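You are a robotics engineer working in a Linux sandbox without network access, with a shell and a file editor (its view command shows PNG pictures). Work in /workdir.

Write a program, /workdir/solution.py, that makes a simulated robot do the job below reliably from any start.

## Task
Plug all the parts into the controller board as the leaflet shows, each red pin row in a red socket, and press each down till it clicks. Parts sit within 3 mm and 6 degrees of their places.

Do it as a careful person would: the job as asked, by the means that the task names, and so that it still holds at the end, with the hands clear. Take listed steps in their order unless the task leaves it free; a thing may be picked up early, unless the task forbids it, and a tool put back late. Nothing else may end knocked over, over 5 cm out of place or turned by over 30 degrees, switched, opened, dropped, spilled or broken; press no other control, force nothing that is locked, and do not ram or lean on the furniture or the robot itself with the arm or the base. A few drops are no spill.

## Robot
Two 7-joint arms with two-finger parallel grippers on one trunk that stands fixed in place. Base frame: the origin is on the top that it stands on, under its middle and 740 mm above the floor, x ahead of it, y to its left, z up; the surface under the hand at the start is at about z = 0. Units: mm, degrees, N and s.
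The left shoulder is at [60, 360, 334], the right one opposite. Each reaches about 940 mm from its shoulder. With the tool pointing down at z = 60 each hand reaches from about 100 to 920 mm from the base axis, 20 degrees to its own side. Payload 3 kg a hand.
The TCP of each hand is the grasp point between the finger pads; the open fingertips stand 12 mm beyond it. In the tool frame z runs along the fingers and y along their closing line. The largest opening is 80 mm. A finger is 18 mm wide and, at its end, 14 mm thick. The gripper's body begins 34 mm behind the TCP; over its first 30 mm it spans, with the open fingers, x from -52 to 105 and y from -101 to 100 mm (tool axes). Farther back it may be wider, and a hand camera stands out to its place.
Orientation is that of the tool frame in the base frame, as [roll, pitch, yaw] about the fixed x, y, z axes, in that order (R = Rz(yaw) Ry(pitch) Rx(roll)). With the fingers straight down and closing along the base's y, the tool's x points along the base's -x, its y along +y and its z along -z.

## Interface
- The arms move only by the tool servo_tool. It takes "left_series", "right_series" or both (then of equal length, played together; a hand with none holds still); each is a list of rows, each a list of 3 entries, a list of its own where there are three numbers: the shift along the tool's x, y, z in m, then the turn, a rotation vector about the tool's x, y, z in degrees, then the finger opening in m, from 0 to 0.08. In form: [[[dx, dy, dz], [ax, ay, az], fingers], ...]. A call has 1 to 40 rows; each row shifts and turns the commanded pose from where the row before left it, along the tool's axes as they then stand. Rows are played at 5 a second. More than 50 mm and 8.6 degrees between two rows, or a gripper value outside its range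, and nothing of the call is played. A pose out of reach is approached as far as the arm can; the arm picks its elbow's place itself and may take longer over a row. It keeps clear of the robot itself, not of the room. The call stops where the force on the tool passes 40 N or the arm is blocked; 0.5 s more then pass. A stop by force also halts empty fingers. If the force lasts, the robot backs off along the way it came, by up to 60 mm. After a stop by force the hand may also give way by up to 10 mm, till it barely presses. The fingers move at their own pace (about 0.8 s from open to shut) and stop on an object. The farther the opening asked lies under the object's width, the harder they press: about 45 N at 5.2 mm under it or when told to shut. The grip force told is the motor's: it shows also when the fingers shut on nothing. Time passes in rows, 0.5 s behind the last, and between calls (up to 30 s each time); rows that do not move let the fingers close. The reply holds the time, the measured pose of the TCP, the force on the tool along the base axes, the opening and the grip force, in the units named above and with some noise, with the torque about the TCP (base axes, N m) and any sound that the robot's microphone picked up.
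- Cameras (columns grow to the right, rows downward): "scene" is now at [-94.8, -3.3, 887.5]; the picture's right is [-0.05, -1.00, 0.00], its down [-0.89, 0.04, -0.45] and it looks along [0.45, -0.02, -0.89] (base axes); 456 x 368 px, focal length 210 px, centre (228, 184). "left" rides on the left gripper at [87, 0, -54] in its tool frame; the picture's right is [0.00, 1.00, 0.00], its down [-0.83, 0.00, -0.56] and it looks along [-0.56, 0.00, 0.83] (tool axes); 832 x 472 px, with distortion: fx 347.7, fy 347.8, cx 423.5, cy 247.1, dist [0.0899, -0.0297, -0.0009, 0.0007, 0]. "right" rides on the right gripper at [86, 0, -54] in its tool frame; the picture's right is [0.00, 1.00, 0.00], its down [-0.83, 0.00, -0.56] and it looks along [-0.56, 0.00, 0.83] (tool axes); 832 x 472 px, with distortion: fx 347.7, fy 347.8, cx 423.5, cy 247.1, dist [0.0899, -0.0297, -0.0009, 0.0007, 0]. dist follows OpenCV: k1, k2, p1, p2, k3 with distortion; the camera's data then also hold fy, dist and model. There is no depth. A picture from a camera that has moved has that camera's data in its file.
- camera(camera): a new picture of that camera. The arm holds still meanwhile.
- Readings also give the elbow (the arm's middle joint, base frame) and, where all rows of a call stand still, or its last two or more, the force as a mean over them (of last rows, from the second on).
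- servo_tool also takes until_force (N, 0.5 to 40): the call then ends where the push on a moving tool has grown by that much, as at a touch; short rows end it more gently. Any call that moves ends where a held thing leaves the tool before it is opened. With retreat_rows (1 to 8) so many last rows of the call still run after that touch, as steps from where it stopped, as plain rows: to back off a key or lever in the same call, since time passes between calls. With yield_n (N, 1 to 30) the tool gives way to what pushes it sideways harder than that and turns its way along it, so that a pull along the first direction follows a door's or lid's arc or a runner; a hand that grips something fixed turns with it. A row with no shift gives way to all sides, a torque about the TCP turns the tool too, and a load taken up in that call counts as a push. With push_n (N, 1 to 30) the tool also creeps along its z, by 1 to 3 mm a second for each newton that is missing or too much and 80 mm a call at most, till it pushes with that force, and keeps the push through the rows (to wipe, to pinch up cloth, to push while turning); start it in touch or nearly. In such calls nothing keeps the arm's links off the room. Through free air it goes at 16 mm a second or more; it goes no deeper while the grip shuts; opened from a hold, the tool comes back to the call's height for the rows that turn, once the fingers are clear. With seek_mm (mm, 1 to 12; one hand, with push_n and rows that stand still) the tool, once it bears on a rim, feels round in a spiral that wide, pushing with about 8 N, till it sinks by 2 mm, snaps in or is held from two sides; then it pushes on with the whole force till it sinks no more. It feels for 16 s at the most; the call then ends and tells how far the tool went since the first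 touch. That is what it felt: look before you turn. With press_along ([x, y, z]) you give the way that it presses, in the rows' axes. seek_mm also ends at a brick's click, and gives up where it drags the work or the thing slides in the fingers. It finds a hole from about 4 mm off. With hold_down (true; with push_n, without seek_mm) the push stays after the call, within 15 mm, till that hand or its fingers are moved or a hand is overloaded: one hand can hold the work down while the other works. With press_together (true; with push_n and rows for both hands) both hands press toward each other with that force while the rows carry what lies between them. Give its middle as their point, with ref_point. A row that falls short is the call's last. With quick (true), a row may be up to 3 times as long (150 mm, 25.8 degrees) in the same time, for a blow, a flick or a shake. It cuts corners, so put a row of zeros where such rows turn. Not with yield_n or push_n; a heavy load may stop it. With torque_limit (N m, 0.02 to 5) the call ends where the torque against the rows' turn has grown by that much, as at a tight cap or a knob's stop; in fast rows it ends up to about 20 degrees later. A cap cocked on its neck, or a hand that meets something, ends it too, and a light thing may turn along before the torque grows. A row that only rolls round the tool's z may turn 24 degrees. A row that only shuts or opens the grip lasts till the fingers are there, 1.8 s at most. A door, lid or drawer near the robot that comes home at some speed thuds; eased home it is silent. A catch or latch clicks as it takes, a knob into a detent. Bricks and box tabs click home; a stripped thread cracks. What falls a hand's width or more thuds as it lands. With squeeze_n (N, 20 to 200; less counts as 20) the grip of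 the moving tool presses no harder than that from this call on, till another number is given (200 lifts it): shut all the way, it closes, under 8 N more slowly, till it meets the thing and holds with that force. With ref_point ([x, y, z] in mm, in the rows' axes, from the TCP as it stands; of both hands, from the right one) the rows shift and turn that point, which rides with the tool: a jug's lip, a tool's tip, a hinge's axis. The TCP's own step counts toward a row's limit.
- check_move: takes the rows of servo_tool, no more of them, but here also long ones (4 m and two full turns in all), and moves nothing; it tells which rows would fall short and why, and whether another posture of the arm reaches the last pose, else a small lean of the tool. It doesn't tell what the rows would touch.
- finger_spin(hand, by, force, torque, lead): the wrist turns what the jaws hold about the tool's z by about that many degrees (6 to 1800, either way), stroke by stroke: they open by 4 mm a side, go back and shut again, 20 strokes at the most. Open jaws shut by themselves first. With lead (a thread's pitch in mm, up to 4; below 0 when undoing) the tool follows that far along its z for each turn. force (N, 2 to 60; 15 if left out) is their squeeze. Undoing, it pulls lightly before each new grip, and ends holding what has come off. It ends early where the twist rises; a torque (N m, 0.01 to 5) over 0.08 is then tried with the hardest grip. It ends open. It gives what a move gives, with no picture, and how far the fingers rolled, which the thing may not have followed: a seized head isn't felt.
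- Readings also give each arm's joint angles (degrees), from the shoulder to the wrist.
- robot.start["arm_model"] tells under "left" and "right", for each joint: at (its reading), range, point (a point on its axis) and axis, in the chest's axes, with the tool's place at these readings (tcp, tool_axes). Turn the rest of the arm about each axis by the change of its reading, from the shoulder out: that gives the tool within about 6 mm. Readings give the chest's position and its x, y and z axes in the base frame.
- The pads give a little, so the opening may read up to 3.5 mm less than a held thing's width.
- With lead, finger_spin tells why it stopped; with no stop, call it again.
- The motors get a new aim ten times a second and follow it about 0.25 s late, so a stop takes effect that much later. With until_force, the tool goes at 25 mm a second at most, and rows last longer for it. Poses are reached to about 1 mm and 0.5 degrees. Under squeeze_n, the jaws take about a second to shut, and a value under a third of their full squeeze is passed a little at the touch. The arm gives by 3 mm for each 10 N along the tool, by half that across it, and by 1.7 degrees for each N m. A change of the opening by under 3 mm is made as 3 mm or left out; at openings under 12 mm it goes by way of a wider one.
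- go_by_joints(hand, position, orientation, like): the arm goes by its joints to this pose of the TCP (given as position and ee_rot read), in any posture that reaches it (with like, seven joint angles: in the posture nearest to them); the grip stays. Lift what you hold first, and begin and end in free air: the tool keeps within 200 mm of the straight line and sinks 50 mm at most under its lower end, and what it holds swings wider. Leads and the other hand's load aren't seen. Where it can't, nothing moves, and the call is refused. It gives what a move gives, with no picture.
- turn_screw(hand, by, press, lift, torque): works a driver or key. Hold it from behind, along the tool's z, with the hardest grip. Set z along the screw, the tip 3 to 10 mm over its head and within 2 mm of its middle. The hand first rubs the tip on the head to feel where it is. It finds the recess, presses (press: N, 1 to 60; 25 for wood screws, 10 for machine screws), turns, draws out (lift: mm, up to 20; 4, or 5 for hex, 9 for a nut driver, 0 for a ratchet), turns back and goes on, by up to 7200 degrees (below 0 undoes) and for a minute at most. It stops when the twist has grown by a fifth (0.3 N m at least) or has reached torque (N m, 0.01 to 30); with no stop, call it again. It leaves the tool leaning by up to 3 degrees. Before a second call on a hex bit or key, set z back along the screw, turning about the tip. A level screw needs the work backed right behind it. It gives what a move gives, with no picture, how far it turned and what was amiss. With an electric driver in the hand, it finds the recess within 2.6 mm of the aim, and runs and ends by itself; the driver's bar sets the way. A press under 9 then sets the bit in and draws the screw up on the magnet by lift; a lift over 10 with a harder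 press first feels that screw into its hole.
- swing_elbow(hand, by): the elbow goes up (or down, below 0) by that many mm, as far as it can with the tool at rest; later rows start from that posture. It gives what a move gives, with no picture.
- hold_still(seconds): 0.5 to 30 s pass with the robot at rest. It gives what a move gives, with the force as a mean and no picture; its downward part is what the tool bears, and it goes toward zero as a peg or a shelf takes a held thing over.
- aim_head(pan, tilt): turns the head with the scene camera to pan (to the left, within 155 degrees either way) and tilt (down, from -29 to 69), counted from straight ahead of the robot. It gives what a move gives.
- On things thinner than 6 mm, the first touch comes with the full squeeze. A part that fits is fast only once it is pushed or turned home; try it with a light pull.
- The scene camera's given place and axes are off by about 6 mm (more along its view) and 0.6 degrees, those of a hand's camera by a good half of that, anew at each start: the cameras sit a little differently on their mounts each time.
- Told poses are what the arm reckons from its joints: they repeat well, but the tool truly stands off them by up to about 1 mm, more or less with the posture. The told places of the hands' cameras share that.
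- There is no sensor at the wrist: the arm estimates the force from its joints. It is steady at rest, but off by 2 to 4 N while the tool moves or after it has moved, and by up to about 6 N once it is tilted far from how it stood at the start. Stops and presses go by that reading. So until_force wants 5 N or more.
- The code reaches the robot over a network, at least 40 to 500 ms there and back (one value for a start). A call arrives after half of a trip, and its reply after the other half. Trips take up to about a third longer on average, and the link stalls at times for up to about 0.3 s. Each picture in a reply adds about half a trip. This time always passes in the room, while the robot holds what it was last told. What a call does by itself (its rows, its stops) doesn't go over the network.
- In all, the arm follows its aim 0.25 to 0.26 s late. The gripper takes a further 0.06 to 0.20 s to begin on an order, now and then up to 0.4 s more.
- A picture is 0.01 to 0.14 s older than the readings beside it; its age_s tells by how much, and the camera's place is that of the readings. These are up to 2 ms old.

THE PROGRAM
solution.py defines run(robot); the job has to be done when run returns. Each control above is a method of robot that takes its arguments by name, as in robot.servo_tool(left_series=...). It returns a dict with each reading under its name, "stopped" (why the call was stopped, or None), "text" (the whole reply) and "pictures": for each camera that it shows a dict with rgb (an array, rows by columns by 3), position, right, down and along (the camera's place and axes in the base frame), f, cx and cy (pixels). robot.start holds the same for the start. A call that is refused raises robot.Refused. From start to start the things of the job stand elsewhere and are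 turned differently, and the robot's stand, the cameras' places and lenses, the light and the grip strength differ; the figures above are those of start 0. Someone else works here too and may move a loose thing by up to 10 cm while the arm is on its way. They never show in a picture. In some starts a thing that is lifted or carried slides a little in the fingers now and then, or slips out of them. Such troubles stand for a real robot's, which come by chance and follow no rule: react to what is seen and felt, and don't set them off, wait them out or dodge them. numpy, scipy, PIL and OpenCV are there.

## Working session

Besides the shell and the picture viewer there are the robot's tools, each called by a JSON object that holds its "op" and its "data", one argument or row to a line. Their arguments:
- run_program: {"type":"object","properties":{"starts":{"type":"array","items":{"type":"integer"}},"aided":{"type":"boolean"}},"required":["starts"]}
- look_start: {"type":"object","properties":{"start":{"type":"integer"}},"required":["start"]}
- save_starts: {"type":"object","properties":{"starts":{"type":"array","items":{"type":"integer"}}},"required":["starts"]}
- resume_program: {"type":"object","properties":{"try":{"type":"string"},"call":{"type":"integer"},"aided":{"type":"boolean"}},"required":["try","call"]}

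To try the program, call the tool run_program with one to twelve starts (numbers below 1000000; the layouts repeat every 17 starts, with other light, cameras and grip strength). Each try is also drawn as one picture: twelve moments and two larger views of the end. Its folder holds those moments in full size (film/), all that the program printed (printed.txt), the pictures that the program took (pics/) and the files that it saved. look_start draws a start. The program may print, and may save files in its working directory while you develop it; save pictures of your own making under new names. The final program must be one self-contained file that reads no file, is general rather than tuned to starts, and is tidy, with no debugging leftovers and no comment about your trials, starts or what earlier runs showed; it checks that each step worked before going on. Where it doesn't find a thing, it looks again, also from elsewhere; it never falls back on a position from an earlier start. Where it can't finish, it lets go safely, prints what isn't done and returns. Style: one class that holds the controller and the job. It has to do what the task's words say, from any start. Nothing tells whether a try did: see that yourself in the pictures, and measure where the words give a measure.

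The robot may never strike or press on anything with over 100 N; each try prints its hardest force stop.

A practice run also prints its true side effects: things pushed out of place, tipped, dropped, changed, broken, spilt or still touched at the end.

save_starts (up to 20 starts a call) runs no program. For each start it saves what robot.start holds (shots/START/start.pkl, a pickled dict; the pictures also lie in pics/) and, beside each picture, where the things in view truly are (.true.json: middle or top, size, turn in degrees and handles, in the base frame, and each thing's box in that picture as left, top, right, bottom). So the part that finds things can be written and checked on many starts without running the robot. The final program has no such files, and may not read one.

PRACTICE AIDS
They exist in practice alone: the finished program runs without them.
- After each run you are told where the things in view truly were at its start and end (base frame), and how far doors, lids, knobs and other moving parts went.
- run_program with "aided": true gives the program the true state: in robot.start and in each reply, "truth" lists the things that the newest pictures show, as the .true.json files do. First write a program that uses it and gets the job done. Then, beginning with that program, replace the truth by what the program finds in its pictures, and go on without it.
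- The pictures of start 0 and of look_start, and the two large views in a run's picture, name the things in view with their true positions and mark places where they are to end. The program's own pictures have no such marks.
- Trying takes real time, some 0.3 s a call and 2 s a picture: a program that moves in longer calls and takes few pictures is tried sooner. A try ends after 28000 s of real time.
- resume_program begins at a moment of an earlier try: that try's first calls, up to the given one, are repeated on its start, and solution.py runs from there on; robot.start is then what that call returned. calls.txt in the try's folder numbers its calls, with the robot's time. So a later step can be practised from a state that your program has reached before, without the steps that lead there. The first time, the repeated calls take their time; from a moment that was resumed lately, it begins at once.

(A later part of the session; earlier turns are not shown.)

```bash
cd /workdir && cat src/d_vision.py
```

```text
# ---------------------------------------------------------------------------------------------
# Seeing: a shape is drawn as a camera would see it and moved until drawing and picture agree
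# ---------------------------------------------------------------------------------------------
def told_pose(picture):
    u, _, v = np.linalg.svd(np.array([picture["right"], picture["down"], picture["along"]]).T)
    return pose(u @ v, picture["position"])


def read_lens(picture):
    """A camera's matrix, its distortion and the ray of each of its pixels."""
    height, width = picture["rgb"].shape[:2]
    K = np.array([[picture["f"], 0, picture["cx"]], [0, picture.get("fy", picture["f"]), picture["cy"]], [0, 0, 1]])
    dist = np.array(picture.get("dist", np.zeros(5)), float)
    flat = cv2.undistortPointsIter(grid(range(height), range(width))[:, None, ::-1].copy(), K, dist, None, None,
                                   (cv2.TERM_CRITERIA_COUNT, 20, 0)).reshape(height, width, 2)
    return Record(K=K, dist=dist, size=np.array([width, height]), light=np.zeros(3, np.float32),
                  rays=np.dstack([flat, np.ones((height, width))]).astype(np.float32))


def project(view, points):
    """Pixels (..., 2) of points in the base frame."""
    local = (points - view.pose[:3, 3].astype(points.dtype)) @ view.pose[:3, :3].astype(points.dtype)
    depth = np.maximum(local[..., 2], 1)
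    x, y = local[..., 0] / depth, local[..., 1] / depth
    (k1, k2, p1, p2, k3), K = view.lens.dist.tolist(), view.lens.K.tolist()
    r = np.minimum(x * x + y * y, 2.2)
    radial = 1 + r * (k1 + r * (k2 + r * k3))
    return np.stack([(x * radial + 2 * p1 * x * y + p2 * (r + 2 * x * x)) * K[0][0] + K[0][2],
                     (y * radial + p1 * (r + 2 * y * y) + 2 * p2 * x * y) * K[1][1] + K[1][2]], -1)


def blur(image, sigma):
    return cv2.GaussianBlur(image, (0, 0), sigma, borderType=cv2.BORDER_REPLICATE) if sigma else image


def spread(image, weight, sigma):
    """The image's local mean over the weighted pixels."""
    return (blur(image * weight[..., None], sigma) + 1e-4 * image) / (blur(weight, sigma) + 1e-4)[..., None]


def patch_of(view, low, high, scale, around, fine):
    """A piece of a picture, with `fine` rays to a pixel's side and the known things `around` drawn into it."""
    j, i = np.meshgrid(*(np.arange(n * fine, dtype=np.float32) for n in high - low))
    slant = lambda k: ((k % fine + 0.5) / fine - 0.5) / fine
    u, v = (j + 0.5) / fine - 0.5 + slant(i), (i + 0.5) / fine - 0.5 - slant(j)
    rays = cv2.remap(view.lens.rays, u + int(low[0]), v + int(low[1]), cv2.INTER_LINEAR,
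                     borderMode=cv2.BORDER_REPLICATE)
    window = np.s_[low[1]:high[1], low[0]:high[0]]
    patch = Record(view=view, low=low, fine=fine, window=window, image=view.image[window], rays=rays,
                   scale=scale, tones=None, layers={})
    around = joined((np.eye(4), around), (np.eye(4), view.robot))
    patch.hidden, face = draw(patch, around.boxes)
    patch.expected = np.where(face >= 0, around.colour[face // 3], ANY)
    return patch


def whole_picture(view, around):
    return patch_of(view, np.zeros(2, int), view.lens.size, view.lens.K[0, 0] / view.pose[2, 3], around, 1)


def cut(view, points, border, around, fine=2):
    """The piece of a picture that shows some points and a border (mm) round them, or None."""
    points = points.reshape(-1, 3)
    pixels = project(view, points)
    scale = view.lens.K[0, 0] / max((points.mean(0) - view.pose[:3, 3]) @ view.pose[:3, 2], 50)
    border = 4 + border * scale
    low = np.maximum(pixels.min(0) - border, 0).astype(int)
    high = np.minimum(pixels.max(0) + border + 1, view.lens.size).astype(int)
    return None if (high - low < 8).any() else patch_of(view, low, high, scale, around, fine)


def cuts(views, points, border, around, fine=2):
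    return [patch for patch in (cut(view, points, border, around, fine) for view in views) if patch]


def draw(patch, boxes):
    """The depth along each ray and the face that it meets: 3 x the box's index + the axis, or -1."""
    view, shape = patch.view, patch.rays.shape[:2]
    depth, face = np.full(shape, np.inf, np.float32), np.full(shape, -1, np.int32)
    points = corners(boxes)
    ahead = (points - view.pose[:3, 3]) @ view.pose[:3, 2]
    pixels = (project(view, points) - patch.low + 0.5) * patch.fine
    pad = 2 + 0.03 * np.ptp(pixels, axis=1).max(-1, keepdims=True) + 1e4 * (ahead.min(1, keepdims=True) < 5)
    low, high = (np.clip(p, 0, shape[::-1]).astype(int) for p in (pixels.min(1) - pad, pixels.max(1) + pad))
    axes = (boxes[:, :3] @ view.pose[:3, :3]).astype(np.float32)
    eye = np.einsum("nij,nj->ni", boxes[:, :3], view.pose[:3, 3] - boxes[:, 3]).astype(np.float32)
    half = boxes[:, 4].astype(np.float32)
    for k in np.nonzero((high > low).all(1) & (ahead.max(1) > 5))[0]:
        window = np.s_[low[k, 1]:high[k, 1], low[k, 0]:high[k, 0]]
        rays = patch.rays[window]
        slope = 1 / (axes[k] @ rays.reshape(-1, 3).T + np.float32(1e-9)).reshape((3,) + rays.shape[:2])
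        middle, reach = -eye[k, :, None, None] * slope, half[k, :, None, None] * np.abs(slope)
        enter = middle - reach
        t = enter.max(0)
        hit = (t < (middle + reach).min(0)) & (t < depth[window]) & (t > 5)
        np.copyto(depth[window], t, where=hit)
        np.copyto(face[window], 3 * k + (enter[1] == t) + 2 * ((enter[2] == t) & (enter[1] != t)), where=hit)
    return depth, face


def paint(patch, shape, T):
    """Draw a shape with each kind of face in the colour that the picture shows there."""
    size, fine = patch.image.shape[1::-1], patch.fine
    shrink = lambda a: cv2.resize(a.astype(np.float32), size, interpolation=cv2.INTER_AREA)
    grow = lambda a: cv2.resize(a, None, fx=fine, fy=fine, interpolation=cv2.INTER_NEAREST)
    depth, face = draw(patch, placed(T, shape.boxes))
    covered = (patch.hidden < depth - 1) & (face >= 0)
    label = np.where((face >= 0) & ~covered, shape.group[face // 3] * 3 + face % 3 + 1, 0)
    cover = shrink(label > 0)
    behind = spread(patch.image, (blur(cover, 1.0) < 0.1).astype(np.float32), 2.0)
    count, flat = np.maximum(np.bincount(label.ravel()), 1), label.ravel()
    colours, drawn = np.zeros((len(count), 3), np.float32), 0
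    for _ in range(3):
        miss = grow(patch.image - drawn).reshape(-1, 3)
        colours += np.stack([np.bincount(flat, c) for c in miss.T], -1) / count[:, None]
        colours[0] = 0
        drawn = blur(shrink(colours.take(label, 0)) + behind * (1 - cover)[..., None], 0.8)
    front = shrink(cv2.erode(np.where(label > 0, depth, 1e4), np.ones((4 * fine + 1,) * 2, np.uint8)))
    foreign = np.where(patch.expected == ANY, patch.hidden, np.inf)
    near = foreign.reshape(size[1], fine, size[0], fine).min((1, 3)) < front
    usable = (front < 2e3) & (blur(near.astype(np.float32) * (front < 2e3), 1.0) < 0.05)
    return Record(drawn=drawn, front=front, usable=usable, cover=cover, label=label, face=face, colours=colours)


def pull(patch, shape, T, smear):
    """The normal equations for a small move of the shape in its own frame."""
    view, art = patch.view, paint(patch, shape, T)
    drawn, use = blur(art.drawn, smear), art.usable
    miss = blur(patch.image, smear) - drawn
    miss -= spread(miss, use.astype(np.float32), 3 + 2 * smear)
    slope = np.stack(np.gradient(drawn, axis=(1, 0)), -1)[use]
    rays, front = view.lens.rays[patch.window][use], art.front[use][:, None]
    to_camera = inverse(view.pose) @ T
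    points = carry(inverse(to_camera), rays * front)
    flow = np.stack([to_camera[k, :3] - rays[:, k:k + 1] * to_camera[2, :3] for k in (0, 1)], 1)
    flow *= view.lens.K[0, 0] / front[..., None]
    J = slope @ np.concatenate([flow, np.cross(points[:, None], flow)], -1)
    miss = miss[use]
    tolerance = 0.02 + 0.6 * np.linalg.norm(slope, axis=(1, 2))
    weight = 1 / (tolerance ** 2 + (miss ** 2).sum(1))
    weighted = (J * weight[:, None, None]).reshape(-1, 6)
    return weighted.T @ J.reshape(-1, 6), -weighted.T @ miss.ravel()


def align(shape, patches, T, mm, degrees, axes=np.eye(3), smears=(1, 0.5, 0.5, 0, 0), expected=None):
    """Refine a shape's pose by its edges; mm and degrees tell how far off the expected pose may be."""
    expected = T if expected is None else expected
    into = axes.T @ expected[:3, :3]
    A = np.block([[into, -into @ np.cross(np.eye(3), shape.middle)], [np.zeros((3, 3)), into]])
    A = A * (5 / np.r_[np.broadcast_to(mm, 3), np.radians(np.broadcast_to(degrees, 3))])[:, None]
    for smear in smears:
        H, g = A.T @ A, -A.T @ A @ untwist(inverse(expected) @ T)
        for patch in patches:
            h, pulled = pull(patch, shape, T, smear)
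            H, g = H + h, g + pulled
        step = 1.25 * np.linalg.solve(H, g)
        T = T @ twist(step / max(1, np.linalg.norm(step[:3]) / 2.5, np.linalg.norm(step[3:]) / 0.15))
    return T


def even_light(patch, expected):
    """The patch's picture with the light's tint and the shadows taken out, as told by the ground."""
    plain, lens = expected <= COLOUR["foam"], patch.view.lens
    gain = np.log((patch.image + 0.02) / (PAINTS[expected * plain] + 0.02))
    fits = plain & (np.ptp(gain - lens.light, axis=-1) < 0.35)
    usual = np.median(gain[fits], 0) if fits.sum() > 300 else lens.light
    if fits.sum() > 30000:
        lens.light = usual
    gain -= usual
    weight = (plain & (np.ptp(gain, axis=-1) < 0.15) & (np.abs(gain.mean(-1)) < 0.9)).astype(np.float32)
    small = cv2.resize(np.dstack([gain * weight[..., None], weight]), None, fx=0.25, fy=0.25,
                       interpolation=cv2.INTER_AREA)
    small = cv2.resize(blur(small, max(1, 1.5 * patch.scale)), expected.shape[::-1])
    return (patch.image + 0.02) / np.exp(usual + small[..., :3] / (small[..., 3:] + 0.01)) - 0.02


def evidence(patch, colours, smear=0.0):
    """For each of the colours and each pixel, how much likelier that colour is than what should be there."""
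    likeness = likeness_table()
    if patch.tones is None:
        expected = patch.expected[::patch.fine, ::patch.fine]
        reach = np.ones((2 * int(0.8 * patch.scale + 1.5) + 1,) * 2, np.uint8)
        patch.tones = tone_bins(even_light(patch, expected))
        patch.usual = np.full(expected.shape, -2.3, np.float32)
        for k in np.unique(expected):
            usual = likeness[k].take(patch.tones)
            if k == COLOUR["foam"]:
                usual = np.maximum(usual, likeness[COLOUR["black"]].take(patch.tones) - 2)
            near = cv2.dilate((expected == k).astype(np.uint8), reach) > 0
            np.maximum(patch.usual, usual, out=patch.usual, where=near)
    key = (tuple(colours), smear)
    if key not in patch.layers:
        patch.layers[key] = np.array([blur(np.clip(likeness[k].take(patch.tones) - patch.usual, -3, 3),
                                           smear * patch.scale) for k in colours])
    return patch.layers[key]


WAYS = sphere_points(240)


def glimpse(shape, way):
    """Evenly spread points of a shape as it looks along one of WAYS: places, colours, area of each."""
    if way not in shape.glimpses:
        count, axes = 120 if shape.size.max() < 100 else 1200, facing(WAYS[way])
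        flat = corners(shape.boxes).reshape(-1, 3) @ axes
        steps = np.arange(5 * count)[:, None] * [0.7548777, 0.5698403, 0] % 1
        origins = (flat.min(0) + steps * np.ptp(flat, axis=0) - [0, 0, 1]) @ axes.T
        t, which = first_hit(origins, WAYS[way], shape.boxes)
        hit = np.nonzero(np.isfinite(t))[0]
        area = len(hit) / len(t) * np.ptp(flat, axis=0)[:2].prod() / count
        hit = np.resize(hit, count)
        shape.glimpses[way] = ((origins[hit] + t[hit, None] * WAYS[way]).astype(np.float32),
                               shape.tint[which[hit]], area)
    return shape.glimpses[way]


def glimpses(shape, view, T):
    """For each of the poses T, the points of the shape that the camera sees, their colours and area."""
    toward = np.einsum("ni,nij->nj", carry(T, shape.middle[None])[:, 0] - view.pose[:3, 3], T[:, :3, :3])
    ways, index = np.unique((toward @ WAYS.T).argmax(1), return_inverse=True)
    points, colours, area = (np.array(v)[index] for v in zip(*(glimpse(shape, way) for way in ways)))
    return carry(T.astype(np.float32), points), colours, area


def sighted(patch, points):
    """The rows and columns of points in a patch, and which of the points are in sight."""
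    view, (height, width) = patch.view, patch.image.shape[:2]
    u, v = np.moveaxis(np.rint(project(view, points) - patch.low).astype(int), -1, 0)
    depth = (points - view.pose[:3, 3]) @ view.pose[:3, 2]
    inside = (u >= 0) & (v >= 0) & (u < width) & (v < height) & (depth > 20)
    u, v = u * inside, v * inside
    return v, u, inside & (depth < patch.hidden[v * patch.fine, u * patch.fine] + 1.5)


def rate(shape, patches, T, smear):
    """A quick score for each of many poses: the evidence under the shape's points, times their area."""
    if len(T) > 1500:
        return np.concatenate([rate(shape, patches, some, smear) for some in np.array_split(T, len(T) // 1000 + 1)])
    scores = np.zeros(len(T))
    for patch in patches:
        view, layers = patch.view, evidence(patch, shape.palette, smear)
        points, colours, area = glimpses(shape, view, T)
        v, u, seen = sighted(patch, points)
        scores += (layers[colours, v, u] * seen).sum(1) * area
    return scores


def climb(shape, patches, T, mm, degrees, smears, axes=np.eye(3), tries=40):
    """Improve each of the poses by ever smaller random steps along and about the axes; the best come first."""
    random = np.random.default_rng(0)
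    steps = np.r_[np.broadcast_to(mm, 3), np.radians(np.broadcast_to(degrees, 3))]
    for k, smear in enumerate(smears):
        noise = random.normal(size=(len(T), tries, 6)) * steps * 0.65 ** k * (random.random((len(T), tries, 6)) < 0.6)
        noise[:, 0] = 0
        frame = pose(axes, carry(T, shape.middle[None]))
        trials = frame @ twist(noise.reshape(-1, 6)).reshape(len(T), tries, 4, 4) @ inverse(frame) @ T[:, None]
        scores = rate(shape, patches, trials.reshape(-1, 4, 4), smear).reshape(len(T), tries)
        order = np.argsort(-scores.max(1))
        T = trials[order, scores.argmax(1)[order]]
    return T


def distinct(T, mm, degrees, count):
    """The first few of the poses that differ from all before them."""
    kept = []
    while len(T) and len(kept) < count:
        kept.append(T[0])
        off, turned = apart(T, T[0])
        T = T[(off > mm) | (turned > degrees)]
    return np.array(kept)


def judge(shape, patches, T):
    """A pose's full score, the mean evidence on the shape, the share of it in sight, and the spill round it."""
    score = area = whole = spill = rim = 1e-6
    for patch in patches:
        layers, fine = evidence(patch, shape.palette), patch.fine
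        depth, face = draw(patch, placed(T, shape.boxes))
        v, u = np.nonzero((face >= 0) & (depth < patch.hidden + 1))
        each = 1 / (patch.scale * fine) ** 2
        score += layers[shape.tint[face[v, u] // 3], v // fine, u // fine].sum() * each
        area += len(v) * each
        _, colours, sizes = glimpses(shape, patch.view, T[None])
        whole += sizes[0] * colours.size
        away = cv2.distanceTransform((face[::fine, ::fine] < 0).astype(np.uint8), cv2.DIST_L2, 3)
        ring = (away > 1.5 + 0.7 * patch.scale) & (away < 1.5 + 3.5 * patch.scale)
        spill += np.maximum(layers[:, ring].max(0), 0).sum()
        rim += ring.sum()
    return Record(pose=T, score=score, mean=score / area, seen=area / whole, spill=spill / rim)


TURNS = (facing(sphere_points(90))[:, None] @ turn("z", np.arange(0, 360, 20))).reshape(-1, 3, 3)
HALF_TURNS = pose(np.array([np.eye(3), turn("z", 180), turn("x", 180), turn("y", 180)]))


def about(shape, T, moves):
    """The poses T with the shape moved about its own middle."""
    return (T[..., None, :, :] @ shift(*shape.middle) @ moves @ shift(*-shape.middle)).reshape(-1, 4, 4)


def middle_of(kind, T):
    return T[..., :3, :3] @ kind.shape.middle + T[..., :3, 3]


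def rests(kind):
    """The poses in which a part can lie on a level floor at height 0, with its middle over the origin."""
    if kind.rests is None:
        weight = kind.hull[:, 4].prod(1) @ kind.hull[:, 3] / kind.hull[:, 4].prod(1).sum()
        faces, found = ConvexHull(corners(kind.hull).reshape(-1, 3)).equations, []
        for face in faces:
            foot = weight - (face[:3] @ weight + face[3]) * face[:3]
            if (faces[:, :3] @ foot + faces[:, 3]).max() < 0.02 and all(
                    angle(face[:3] @ kind.twins[:, :3, :3], -T[2, :3]).min() > 4 for T in found):
                rot = facing(-face[:3]).T
                found.append(pose(rot, np.r_[-(rot @ kind.shape.middle)[:2], -face[3]]))
        kind.rests = np.array(found)
    return kind.rests


def floor_heights(points, ground):
    """The height of the ground under points (..., 2)."""
    above = np.concatenate([points, np.full(points.shape[:-1] + (1,), 100.0)], -1)
    return 100 - first_hit(above, -UP, ground)[0]


def refine(kind, patches, T, level):
    """Fit a part's edges; one that lies level on a floor can only slide and spin."""
    doubts = ((3, 3, 0.5), (1, 1, 10)) if level else (3, 10)
    found = judge(kind.shape, patches, align(kind.shape, patches, T, *doubts))
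    if len(kind.twins) == 1:
        flipped = judge(kind.shape, patches, found.pose @ HALF_TURNS[1])
        found, flipped = sorted([found, flipped], key=lambda one: -one.score)
        found.margin = found.score - flipped.score
    found.level = level
    return found


def search_level(kind, patches, spot, ground):
    """The likeliest poses of a part that lies flat near a spot, or is stuck upright into the foam."""
    shape, T = kind.shape, []
    for floor in np.unique(np.round(floor_heights(spot[:2] + grid((-9, 0, 9), (-9, 0, 9)), ground))):
        T += list(shift(z=floor) @ rests(kind)) + [shift(*-shape.middle[:2], floor)] * int(floor == FOAM)
    step = shape.size.max() / 8 + 1
    moves = grid((-step, 0, step), (-step, 0, step), np.arange(0, 360, 12))
    T = (pose(turn("z", moves[:, 2]), moves * [1, 1, 0] + [*spot[:2], 0])[:, None] @ np.array(T)).reshape(-1, 4, 4)
    T = distinct(T[np.argsort(-rate(shape, patches, T, 1.5))[:600]], 6, 14, 24)
    T = climb(shape, patches, T, (step, step, 0), (0, 0, 7), (1.5, 0.7, 0.7, 0.3, 0.3), tries=24)
    return [refine(kind, patches, start, True) for start in distinct(T, 2, 8, 3)]


def search_free(kind, patches, middles):
    """The likeliest poses, however turned, of a part whose middle lies near one of the given points."""
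    shape = kind.shape
    T = (pose(TURNS, np.asarray(middles)[:, None]) @ shift(*-shape.middle)).reshape(-1, 4, 4)
    T = distinct(T[np.argsort(-rate(shape, patches, T, 1.5))[:1500]], 6, 28, 24)
    T = climb(shape, patches, T, 2 + shape.size.max() / 20, 12, (1.5, 1.5, 0.7, 0.7))
    T = climb(shape, patches, about(shape, distinct(T, 4, 20, 5), HALF_TURNS), 1.5, 7, (0.7, 0.7, 0.3, 0.3))
    return [refine(kind, patches, start, False) for start in distinct(T, 3, 15, 3)]


def best_resting(kind, found, ground):
    """The best of the found poses, by the pictures and by whether the ground would carry the part so."""
    for one in found:
        gaps = box_gaps(placed(one.pose, kind.hull), ground)
        in_foam = one.pose[2, 2] > 0.98 and one.pose[2, 3] > FOAM - 2
        sunk = -gaps[:kind.solid if in_foam else None].min()
        amiss = max(0, sunk - 1.2) + max(0, gaps.min() - 1.2)
        one.worth = one.score - abs(one.score) * (0.05 * min(amiss, 8) + 0.05 * (not one.level))
    return max(found, key=lambda one: one.worth)


def search(kind, patches, spot, ground):
    """The likeliest pose of a part that lies near a spot."""
    found = search_level(kind, patches, spot, ground)
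    middles = [spot, middle_of(kind, max(found, key=lambda one: one.score).pose) + 2 * UP]
    return best_resting(kind, found + search_free(kind, patches, middles), ground)
```

```bash
cd /workdir && cat src/f_motion.py src/g_look.py src/h_stock.py
```

```text
HANDS = ("left", "right")
OTHER = {"left": "right", "right": "left"}
SIDE = {"left": 1, "right": -1}


class Assembler:
    """Drives the two arms and plugs the kit's parts into the controller board."""

    def __init__(self, robot):
        self.robot = robot
        self.reading = robot.start
        self.arms = {hand: read_arm(robot.start, hand) for hand in HANDS}
        self.aim = {hand: self.tool(hand) for hand in HANDS}
        self.asked = {hand: robot.start[hand + "_width"] for hand in HANDS}
        self.held = dict.fromkeys(HANDS)
        self.lens = {hand: read_lens(robot.start["pictures"][hand]) for hand in HANDS}
        self.mount = {hand: inverse(self.tool(hand)) @ told_pose(robot.start["pictures"][hand]) for hand in HANDS}
        self.mount_error = {hand: np.eye(4) for hand in HANDS}
        self.board = self.mat = self.leaflet = None
        self.clutter = np.zeros((0, 5, 3))
        self.parts = []
        self.random = np.random.default_rng(0)

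    # ----- readings and plain moves -----

    def tool(self, hand):
        rot = Rotation.from_euler("xyz", self.reading[hand + "_ee_rot"], degrees=True).as_matrix()
        return pose(rot, self.reading[hand + "_position"])

    def joints(self, hand):
        return np.array(self.reading[hand + "_joint angles"], float)

    def width(self, hand):
        return self.reading[hand + "_width"]

    def glide(self, hand, *stations, pace=25.0, rest=0, **options):
        """Lead the tool in straight lines through the poses; tells whether it got there unstopped."""
        rows, here, fingers = [], self.aim[hand], float(np.clip(self.asked[hand], 0, 80)) / 1000
        for there in stations:
            way, spin = there[:3, 3] - here[:3, 3], untwist(inverse(here) @ there)[3:]
            count = int(max(np.linalg.norm(way) / pace, np.degrees(np.linalg.norm(spin)) / 7)) + 1
            for _ in range(count):
                step = here[:3, :3].T @ way / count
                rows.append([(step / 1000).tolist(), np.degrees(spin / count).tolist(), fingers])
                here = here @ twist(np.r_[step, spin / count])
        rows += [[[0, 0, 0], [0, 0, 0], fingers]] * rest
        for first in range(0, len(rows), 40):
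            self.reading = self.robot.servo_tool(**{hand + "_series": rows[first:first + 40]}, **options)
            if self.reading["stopped"]:
                self.aim[hand] = self.tool(hand)
                return False
        arrived = apart(self.tool(hand), here)[0] < 5 and "push_n" not in options
        self.aim[hand] = here if arrived else self.tool(hand)
        return arrived

    def settle(self, hand, goal, within=0.25):
        """Small moves until the reading, not just the command, stands at the goal."""
        for _ in range(3):
            off, turned = apart(self.tool(hand), goal)
            if off < within and turned < 2 * within:
                return
            self.glide(hand, self.aim[hand] @ inverse(self.tool(hand)) @ goal, pace=10, rest=1)

    def fingers(self, hand, opening, **options):
        self.asked[hand] = opening
        self.glide(hand, rest=1, **options)

    def swing(self, hand, q):
        """One move by the joints to a posture."""
        goal = arm_shape(self.arms[hand], q[None])[0][0]
        try:
            self.reading = self.robot.go_by_joints(
                hand=hand, position=goal[:3, 3].tolist(), like=q.tolist(),
                orientation=Rotation.from_matrix(goal[:3, :3]).as_euler("xyz", degrees=True).tolist())
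        except self.robot.Refused:
            return False
        arrived = not self.reading["stopped"] and apart(self.tool(hand), goal)[0] < 5
        self.aim[hand] = goal if arrived else self.tool(hand)
        return arrived

    # ----- room to move -----

    def load(self, hand, opening=None):
        """The boxes that ride with a tool, in its frame."""
        boxes = hand_boxes(self.width(hand) if opening is None else opening)
        part = self.held[hand]
        return boxes if part is None else np.vstack([boxes, placed(part.grip, part.kind.hull)])

    def room(self, hand, q, load, scenery, other=None):
        """The least gap (mm) that each of the postures q (n, 7) leaves; other: that arm's posture."""
        tools, balls = arm_shape(self.arms[hand], q)
        boxes = placed(tools, load)
        own = [0, 1, 2, 3, 6, 7]
        gaps = [box_gaps(boxes, np.vstack([scenery, self.stand()])),
                (point_gaps(balls[:, 2:], scenery).min(-1) - ARM_RADII[2:]) / 2,
                point_gaps(balls[:, 8:], self.stand()).min(-1) - ARM_RADII[8:],
                point_gaps(balls[:, own], boxes).min(-1) - ARM_RADII[own]]
        if other is not None:
            other_tool, other_balls = arm_shape(self.arms[OTHER[hand]], np.atleast_2d(other))
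            other_boxes = placed(other_tool, self.load(OTHER[hand]))
            spans = np.linalg.norm(balls[:, :, None] - other_balls[:, None], axis=-1)
            gaps += [box_gaps(boxes, other_boxes), (spans - ARM_RADII).min(-1) - ARM_RADII,
                     point_gaps(balls, other_boxes).min(-1) - ARM_RADII,
                     point_gaps(other_balls, boxes).min(-1) - ARM_RADII]
        return np.min([g.min(-1) for g in gaps], 0)

    def stand(self):
        """The arms' feet and the head's mast."""
        boxes = [box((25, 0, 60), (90, 90, 120)), box((-10, 0, 450), (60, 60, 900), turn("y", -6))]
        for arm in self.arms.values():
            x, y, z = arm.shoulder
            boxes += [box((x - 42, y, 25), (230, 190, 50)), box((x, y, z / 2), (130, 130, z)),
                      box((x, y, z - 60), (125, 125, 120), turn("z", 45))]
        return np.array(boxes)

    def postures(self, hand, tools, load, scenery, gap=8.0, other=None, near=None):
        """The best posture for each tool pose, and its cost (infinite where there is none)."""
        arm = self.arms[hand]
        q, index = solve_arm(arm, tools)
        near = self.joints(hand) if near is None else near
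        cost = awkwardness(arm, q) + np.abs(q - near).max(-1) / 45
        best, least = np.zeros((len(tools), 7)), np.full(len(tools), np.inf)
        for _ in range(4):
            order = np.lexsort((cost, index))
            tried = order[np.unique(index[order], return_index=True)[1]]
            tried = tried[np.isfinite(cost[tried])]
            if not len(tried):
                break
            free = self.room(hand, q[tried], load, scenery, other) >= gap
            best[index[tried[free]]], least[index[tried[free]]] = q[tried[free]], cost[tried[free]]
            last = np.zeros((len(tools), 7))
            last[index[tried]] = q[tried]
            cost[np.isfinite(least[index]) | (np.abs(q - last[index]).max(-1) < 15)] = np.inf
        return best, least

    def route(self, hand, goal, other, start=None):
        """Postures to pass on the way to the goal, so that each swing between them is clear."""
        arm, load, scenery = self.arms[hand], self.load(hand), self.scenery()
        start = self.joints(hand) if start is None else start

        def clear(a, b):
            share = np.linspace(0, 1, int(np.abs(b - a).max() / 2) + 4)[:, None]
            q = a + share * (b - a)
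            at = arm_shape(arm, q)[0][:, :3, 3]
            if (np.linalg.norm(at - at[0] - share * (at[-1] - at[0]), axis=1).max() > 170
                    or at[:, 2].min() < min(at[0, 2], at[-1, 2]) - 40):
                return False
            gaps = self.room(hand, q, load, scenery, other)
            ends = np.linalg.norm(at - at[[0, -1], None], axis=-1) * 0.15 + gaps[[0, -1], None] - 2
            return (gaps >= np.minimum(ends.min(0), 14)).all()

        if clear(start, goal):
            return [goal]
        nodes = [start, goal]
        for end in (start, goal):
            T = arm_shape(arm, end[None])[0][0]
            for away in (shift(z=60) @ T, shift(z=150) @ T, shift(-40, 0, 260) @ T, T @ shift(z=-70),
                         shift(0, 120 * SIDE[hand], 80) @ T):
                path = follow(arm, end, away)
                nodes += [] if path is None else [path[-1]]
            nodes.append(np.r_[self.rest_posture(hand)[:6], end[6]])
        nodes.append((start + goal) / 2)
        blocked, passed = set(), set()
        for attempt in range(3):
            q = np.array(nodes)
            free = self.room(hand, q, load, scenery, other) > 5
            free[:2] = True
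            times = np.abs(q[:, None] - q).max(-1) / 45 + 1.2
            while True:
                graph = times * (free[:, None] & free)
                for a, b in blocked:
                    graph[a, b] = graph[b, a] = 0
                before = dijkstra(graph, indices=0, return_predecessors=True)[1]
                if before[1] < 0 or len(blocked) > 120 * (attempt + 1):
                    break
                chain = [1]
                while chain[0]:
                    chain.insert(0, before[chain[0]])
                for leg in zip(chain, chain[1:]):
                    if leg not in passed:
                        (passed if clear(*q[list(leg)]) else blocked).add(leg)
                        if leg in blocked:
                            break
                else:
                    return list(q[chain[1:]])
            share = self.random.random((25, 1))
            extra = start + share * (goal - start) + self.random.normal(0, 25, (25, 7)) - [0, 20, 0, 0, 0, 0, 0]
            nodes += list(np.clip(extra, arm.range[:, 0] + 12, arm.range[:, 1] - 12))
        return None

    def rest_posture(self, hand):
        """Drawn back over the arm's own side, with the wrist's roll left as it is."""
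        return np.array([-12, -42, 0, 150, 0, 72, self.joints(hand)[6].clip(-170, 90)])

    def travel(self, hand, goal, other_stays=False):
        """Take the arm to a posture, after sending the other arm out of the way if need be."""
        other = OTHER[hand]
        if np.abs(goal - self.joints(hand)).max() < 0.3:
            return True
        for last_try in (False, True):
            fits = self.room(hand, goal[None], self.load(hand), self.scenery(), self.joints(other))[0] > 5
            way = self.route(hand, goal, self.joints(other)) if fits or last_try or other_stays else None
            if way is not None and all(self.swing(hand, q) for q in way):
                return True
            if last_try or other_stays:
                return False
            self.travel(other, self.rest_posture(other), other_stays=True)

    # ----- looking -----

    def ground(self):
        """The boxes that a loose part can lie on."""
        return np.vstack([placed(self.mat, np.vstack([TABLE.boxes, TRAY.boxes])), placed(self.board, BOARD_HULL)])

    def lying(self, without=None):
        """The parts that are in no hand."""
        return [part for part in self.parts if part.pose is not None and part is not without]

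    def scenery(self, without=None):
        """The boxes that the arms have to keep off."""
        if self.mat is None:
            return UNKNOWN_ROOM
        return np.vstack([self.ground(), placed(self.mat, FENCES), placed(self.leaflet, LEAFLET.boxes), self.clutter,
                          *[placed(part.pose, part.kind.hull) for part in self.lying(without)]])

    def around(self, without=None, board=True):
        """What is known to be in the pictures, as one shape."""
        things = [(self.mat, TABLE), (self.mat, TRAY),
                  (np.eye(4), shaped(np.vstack([placed(self.leaflet, swollen(LEAFLET.boxes, 3)), self.clutter])))]
        things += [(part.pose, shaped(swollen(part.kind.hull, 1))) for part in self.lying(without)]
        return joined(*things, *[(self.board, BOARD)] * board)

    def look(self, hand):
        """A picture from a hand's camera, with the parts of the robot that may hide things in it."""
        picture, other = self.robot.camera(camera=hand)["pictures"][hand], OTHER[hand]
        camera = told_pose(picture) @ self.mount_error[hand]
        tool = camera @ inverse(self.mount[hand])
        balls = arm_shape(self.arms[other], self.joints(other)[None])[1][0]
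        robot = np.vstack([placed(tool, swollen(hand_boxes(self.width(hand))[:6], 1)),
                           placed(self.tool(other), swollen(hand_boxes(self.width(other)), 1.5)),
                           [box(ball, [1.8 * radius] * 3) for ball, radius in zip(balls, ARM_RADII)],
                           swollen(self.stand(), -8)])
        return Record(lens=self.lens[hand], image=picture["rgb"].astype(np.float32) / 255, pose=camera, tool=tool,
                      hand=hand, robot=shaped(robot))

    def look_at(self, hand, target, distance, heading, pitch, leeway=20):
        """Take the camera to where it looks at a point along about this heading and downward pitch."""
        ways = grid(np.arange(-leeway, leeway + 1, 20), (0, 10, 20), (-30, 0, 30), (0, 25, 60))
        rot = (turn("z", heading + ways[:, 0]) @ turn("y", np.minimum(pitch + ways[:, 1], 90) - 90)
               @ LOOKING_DOWN @ turn("z", ways[:, 2]))
        cameras = pose(rot, target - rot[..., 2] * (distance + ways[:, 3:]))
        q, cost = self.postures(hand, cameras @ inverse(self.mount[hand]), self.load(hand), self.scenery(), gap=12)
        cost += np.abs(ways) @ [0.6 / leeway ** 0.7, 0.12, 0.05, 0.1]
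        for k in np.argsort(cost)[:2]:
            if cost[k] < 25 and self.travel(hand, q[k]):
                return self.look(hand)
        return None

    # ----- getting to know the work place -----

    def find_kit(self, views):
        """Find the mat with the board on it, and the leaflet behind it, in pictures from high up."""
        shape = joined((np.eye(4), TRAY), (np.eye(4), shaped(BOARD.boxes[:2], BOARD.colour[:2])))
        patches = [whole_picture(view, TABLE) for view in views]
        places = grid(range(180, 600, 30), range(-360, 361, 30), range(-170, 0, 10))
        T = pose(turn("z", places[:, 2]), places * [1, 1, 0])
        T = climb(shape, patches, T[np.argsort(-rate(shape, patches, T, 12))[:6]], (15, 15, 0), (0, 0, 4),
                  (8, 8, 4, 4, 2, 2, 2))[0]
        if judge(shape, patches, T).mean < 0.8:
            return False
        self.mat = self.board = T
        self.find_leaflet(views)
        return True

    def find_leaflet(self, views):
        """Find the line behind the mat where the bare table ends and the leaflet begins."""
        places = grid(range(-150, 151, 20), range(134, 330, 8), range(-16, 17, 4))
        T = self.mat @ pose(turn("z", places[:, 2]), places * [1, 1, 0])
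        patches = [whole_picture(view, joined((self.mat, TABLE), (self.mat, TRAY))) for view in views]
        T = T[np.argsort(-rate(LEAFLET_FOOT, patches, T, 4))[:6]]
        self.leaflet = climb(LEAFLET_FOOT, patches, T, (8, 5, 0), (0, 0, 2), (3, 3, 1.5, 1.5, 1, 1))[0]

    def sight_board(self, view, turns=(0,)):
        """The pose of the bare board as one picture shows it, or None."""
        patches = cuts([view], corners(placed(self.board, BOARD.boxes)), 20, self.around(board=False))
        found = []
        for T in self.board @ pose(turn("z", np.array(turns))):
            T = climb(BOARD, patches, np.array([T] * 3), (5, 5, 3), (0.2, 0.2, 1), (3, 3, 1.5, 1.5, 0.7, 0.7))[0]
            found.append(judge(BOARD, patches, align(BOARD, patches, T, 50, 50, smears=(2, 2, 1, 1, 0.5, 0.5, 0, 0))))
        found = max(found, key=lambda one: one.score)
        return found.pose if found.mean > 1.2 and found.seen > 0.5 else None

    def sight_pads(self, views, mount, opening):
        """Where the camera sees the point between its hand's open pads, given about how it is mounted."""
        shape, hidden = finger_pads(opening), placed(shift(y=opening / 2), PAD_COVERS)
        hidden = shaped(np.vstack([hidden, placed(HALF_TURNS[1], hidden)]))
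        patches = [cut(Record(lens=view.lens, image=view.image, pose=mount, robot=hidden), corners(shape.boxes), 6,
                       NOTHING) for view in views]
        return (inverse(mount) @ align(shape, patches, np.eye(4), 20, 1e-3, smears=(3, 2, 2, 1, 1, 0.5, 0, 0)))[:3, 3]

    def calibrate(self, hand):
        """Learn how a camera truly sits on its hand, from the board and the hand's own pads."""
        views, cameras, boards = [], [], []
        for heading, pitch in ((0, 75), (-90, 55), (-170, 75), (-45, 65), (45, 70)):
            view = self.look_at(hand, carry(self.board, PCB * UP), 230, heading * SIDE[hand], pitch)
            board = view and self.sight_board(view, (0,) if boards else (0, 180))
            if board is not None:
                self.board = upright(board)
                views.append(view)
                cameras.append(view.pose)
                boards.append(inverse(view.pose) @ board @ shift(z=PCB))
            if len(views) == 3:
                break
        else:
            return []
        board_at = lambda x: self.board @ twist([*x[6:9], 0, 0, x[9]])

        def misfit(x, pads):
            error = twist(x[:6])
            off = untwist(inverse(board_at(x) @ shift(z=PCB)) @ np.array(cameras) @ error @ np.array(boards))
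            return np.r_[(off / np.repeat([0.5, 0.002], 3)).ravel(), x[:6] / np.repeat([3, 0.006], 3),
                         board_at(x)[2, 3] / 2, carry(self.mount[hand] @ error, pads).ravel() / 0.3]

        x = least_squares(misfit, np.zeros(10), loss="soft_l1", x_scale="jac", args=(np.zeros((0, 3)),)).x
        pads = self.sight_pads(views, self.mount[hand] @ twist(x[:6]), self.width(hand))
        x = least_squares(misfit, x, loss="soft_l1", x_scale="jac", args=(pads,)).x
        self.mount_error[hand], self.board = twist(x[:6]), board_at(x)
        self.mount[hand] = self.mount[hand] @ self.mount_error[hand]
        for view in views:
            view.pose = view.pose @ self.mount_error[hand]
        return views

    def survey(self, hand, places):
        """Pictures straight down on places given in the mat's frame."""
        views = [self.look_at(hand, carry(self.mat, (x, y, MAT)), 280, heading, 85, 40) for x, y, heading in places]
        return [view for view in views if view]

    def get_bearings(self):
        """Find the kit, calibrate the cameras on it, and take pictures of all that lies round it."""
        for hand in HANDS:
            self.asked[hand] = 80
            self.glide(hand, shift(z=max(350 - self.tool(hand)[2, 3], 1)) @ self.tool(hand))
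        overviews = []
        for x, y in ((330, 190), (430, 260), (260, 130)):
            overviews += [self.look_at(hand, np.array([x, y * SIDE[hand], 0]), 480, 0, 85) for hand in HANDS]
            if self.find_kit([view for view in overviews if view]):
                break
        else:
            return []
        near, wide, boards = [], [], []
        for hand in HANDS:
            self.travel(OTHER[hand], self.rest_posture(OTHER[hand]))
            views, side = self.calibrate(hand), SIDE[hand]
            if not views:
                return []
            boards.append(self.board)
            near += views
            wide += self.survey(hand, [(-250 * side, -90, -60 * side), (-230 * side, 90, 0)])
        self.board = boards[0] @ twist(untwist(inverse(boards[0]) @ boards[1]) / 2)
        self.mat = self.board @ pose(turn("z", 180 * (self.board[1, 0] * self.mat[1, 0] < 0)))
        patches = [whole_picture(view, shaped(placed(self.board, BOARD.boxes[:2]))) for view in wide]
        self.mat = align(TRAY, patches, self.mat, (20, 20, 0.01), (0.01, 0.01, 10), smears=(2, 1, 1, 0))
        self.find_leaflet(wide)
        return near + wide
    # ----- finding the parts -----

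    def missing(self):
        """The kinds of which fewer parts are known than the leaflet asks for, once for each lacking part."""
        return [kind for kind in KINDS for _ in range(sum(step[0] is kind for step in STEPS)
                                                      - sum(part.kind is kind for part in self.parts))]

    def top_view(self, views):
        """Points a little over the ground, 2 mm apart, and how much each colour stands out there."""
        xs, ys = np.arange(-540, 541, 2), np.arange(-320, 321, 2)
        points = carry(self.mat, grid(xs, ys, [0]))
        on_mat = (np.abs(grid(xs, ys)) < TRAY.size[:2] / 2).all(1)
        points[on_mat, 2] = floor_heights(points[on_mat, :2], self.ground()[:8])
        points[:, 2] += 7
        total, weights, around = np.zeros((len(COLOUR), len(points)), np.float32), 1e-6, self.around()
        for view in views:
            patch = whole_picture(view, around)
            v, u, seen = sighted(patch, points)
            weight = seen * (200 / np.linalg.norm(points - view.pose[:3, 3], axis=1)).astype(np.float32) ** 2
            total += np.maximum(evidence(patch, range(len(COLOUR)))[:, v, u], 0) * weight
            weights = weights + weight
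        return points.reshape(len(xs), len(ys), 3), (total / weights).reshape(-1, len(xs), len(ys))

    def note_clutter(self, points, colours):
        """Whatever stands out and is broader than any part is something to keep off."""
        broad = cv2.morphologyEx((blur(colours[COLOUR["foreign"]], 1) > 1.8).astype(np.uint8), cv2.MORPH_OPEN,
                                 cv2.getStructuringElement(cv2.MORPH_ELLIPSE, (27, 27)))
        cells = points[7::15, 7::15][broad[7::15, 7::15] > 0]
        self.clutter = np.array([box((x, y, 20), (36, 36, 40), self.mat[:3, :3]) for x, y, _ in cells]).reshape(-1, 5, 3)

    def patches_at(self, views, spot, kind, without=None, count=3):
        """The clearest few pictures of the place where a part may be."""
        room, around, found = corners(box(spot, [0.8 * np.linalg.norm(kind.shape.size)] * 3)), self.around(without), []
        for view in sorted(views, key=lambda view: np.linalg.norm(view.pose[:3, 3] - spot)):
            patch = cut(view, room, 3, around) if len(found) < count else None
            if patch and sighted(patch, spot + 4 * UP + grid((-6, 0, 6), (-6, 0, 6), [0]))[2].mean() > 0.6:
                found.append(patch)
        return found

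    def take_stock(self, views, first=False):
        """Add the missing parts that the pictures show, the surest first."""
        tried = {}
        for least in (1.7, 1.7, 1.3, 0.9):
            if not self.missing():
                break
            points, colours = self.top_view(views)
            if first and not tried:
                self.note_clutter(points, colours)
                points, colours = self.top_view(views)
            offers = []
            for kind in [kind for kind in KINDS if kind in self.missing()]:
                heat = blur(colours[kind.shape.palette].max(0) + colours[kind.shape.colour[0]], kind.shape.size.min() / 7)
                for _ in range(self.missing().count(kind) + 1):
                    peak = np.unravel_index(heat.argmax(), heat.shape)
                    if heat[peak] < 0.4:
                        break
                    heat[np.linalg.norm(points - points[peak], axis=-1) < 0.8 * kind.shape.size.max()] = 0
                    if (kind.name, peak) not in tried:
                        patches = self.patches_at(views, points[peak], kind)
                        tried[kind.name, peak] = patches and search(kind, patches, points[peak], self.ground())
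                    offers += [(kind, tried[kind.name, peak])] if tried[kind.name, peak] else []
            for kind, found in sorted(offers, key=lambda offer: -offer[1].worth):
                others = np.vstack([NOTHING.boxes, *[placed(part.pose, part.kind.hull) for part in self.lying()]])
                if (kind in self.missing() and found.mean - found.spill > least
                        and box_gaps(placed(found.pose, kind.hull), others).min() > -2):
                    self.parts.append(Record(kind=kind, pose=found.pose, grip=None, step=None, seen=found))
```

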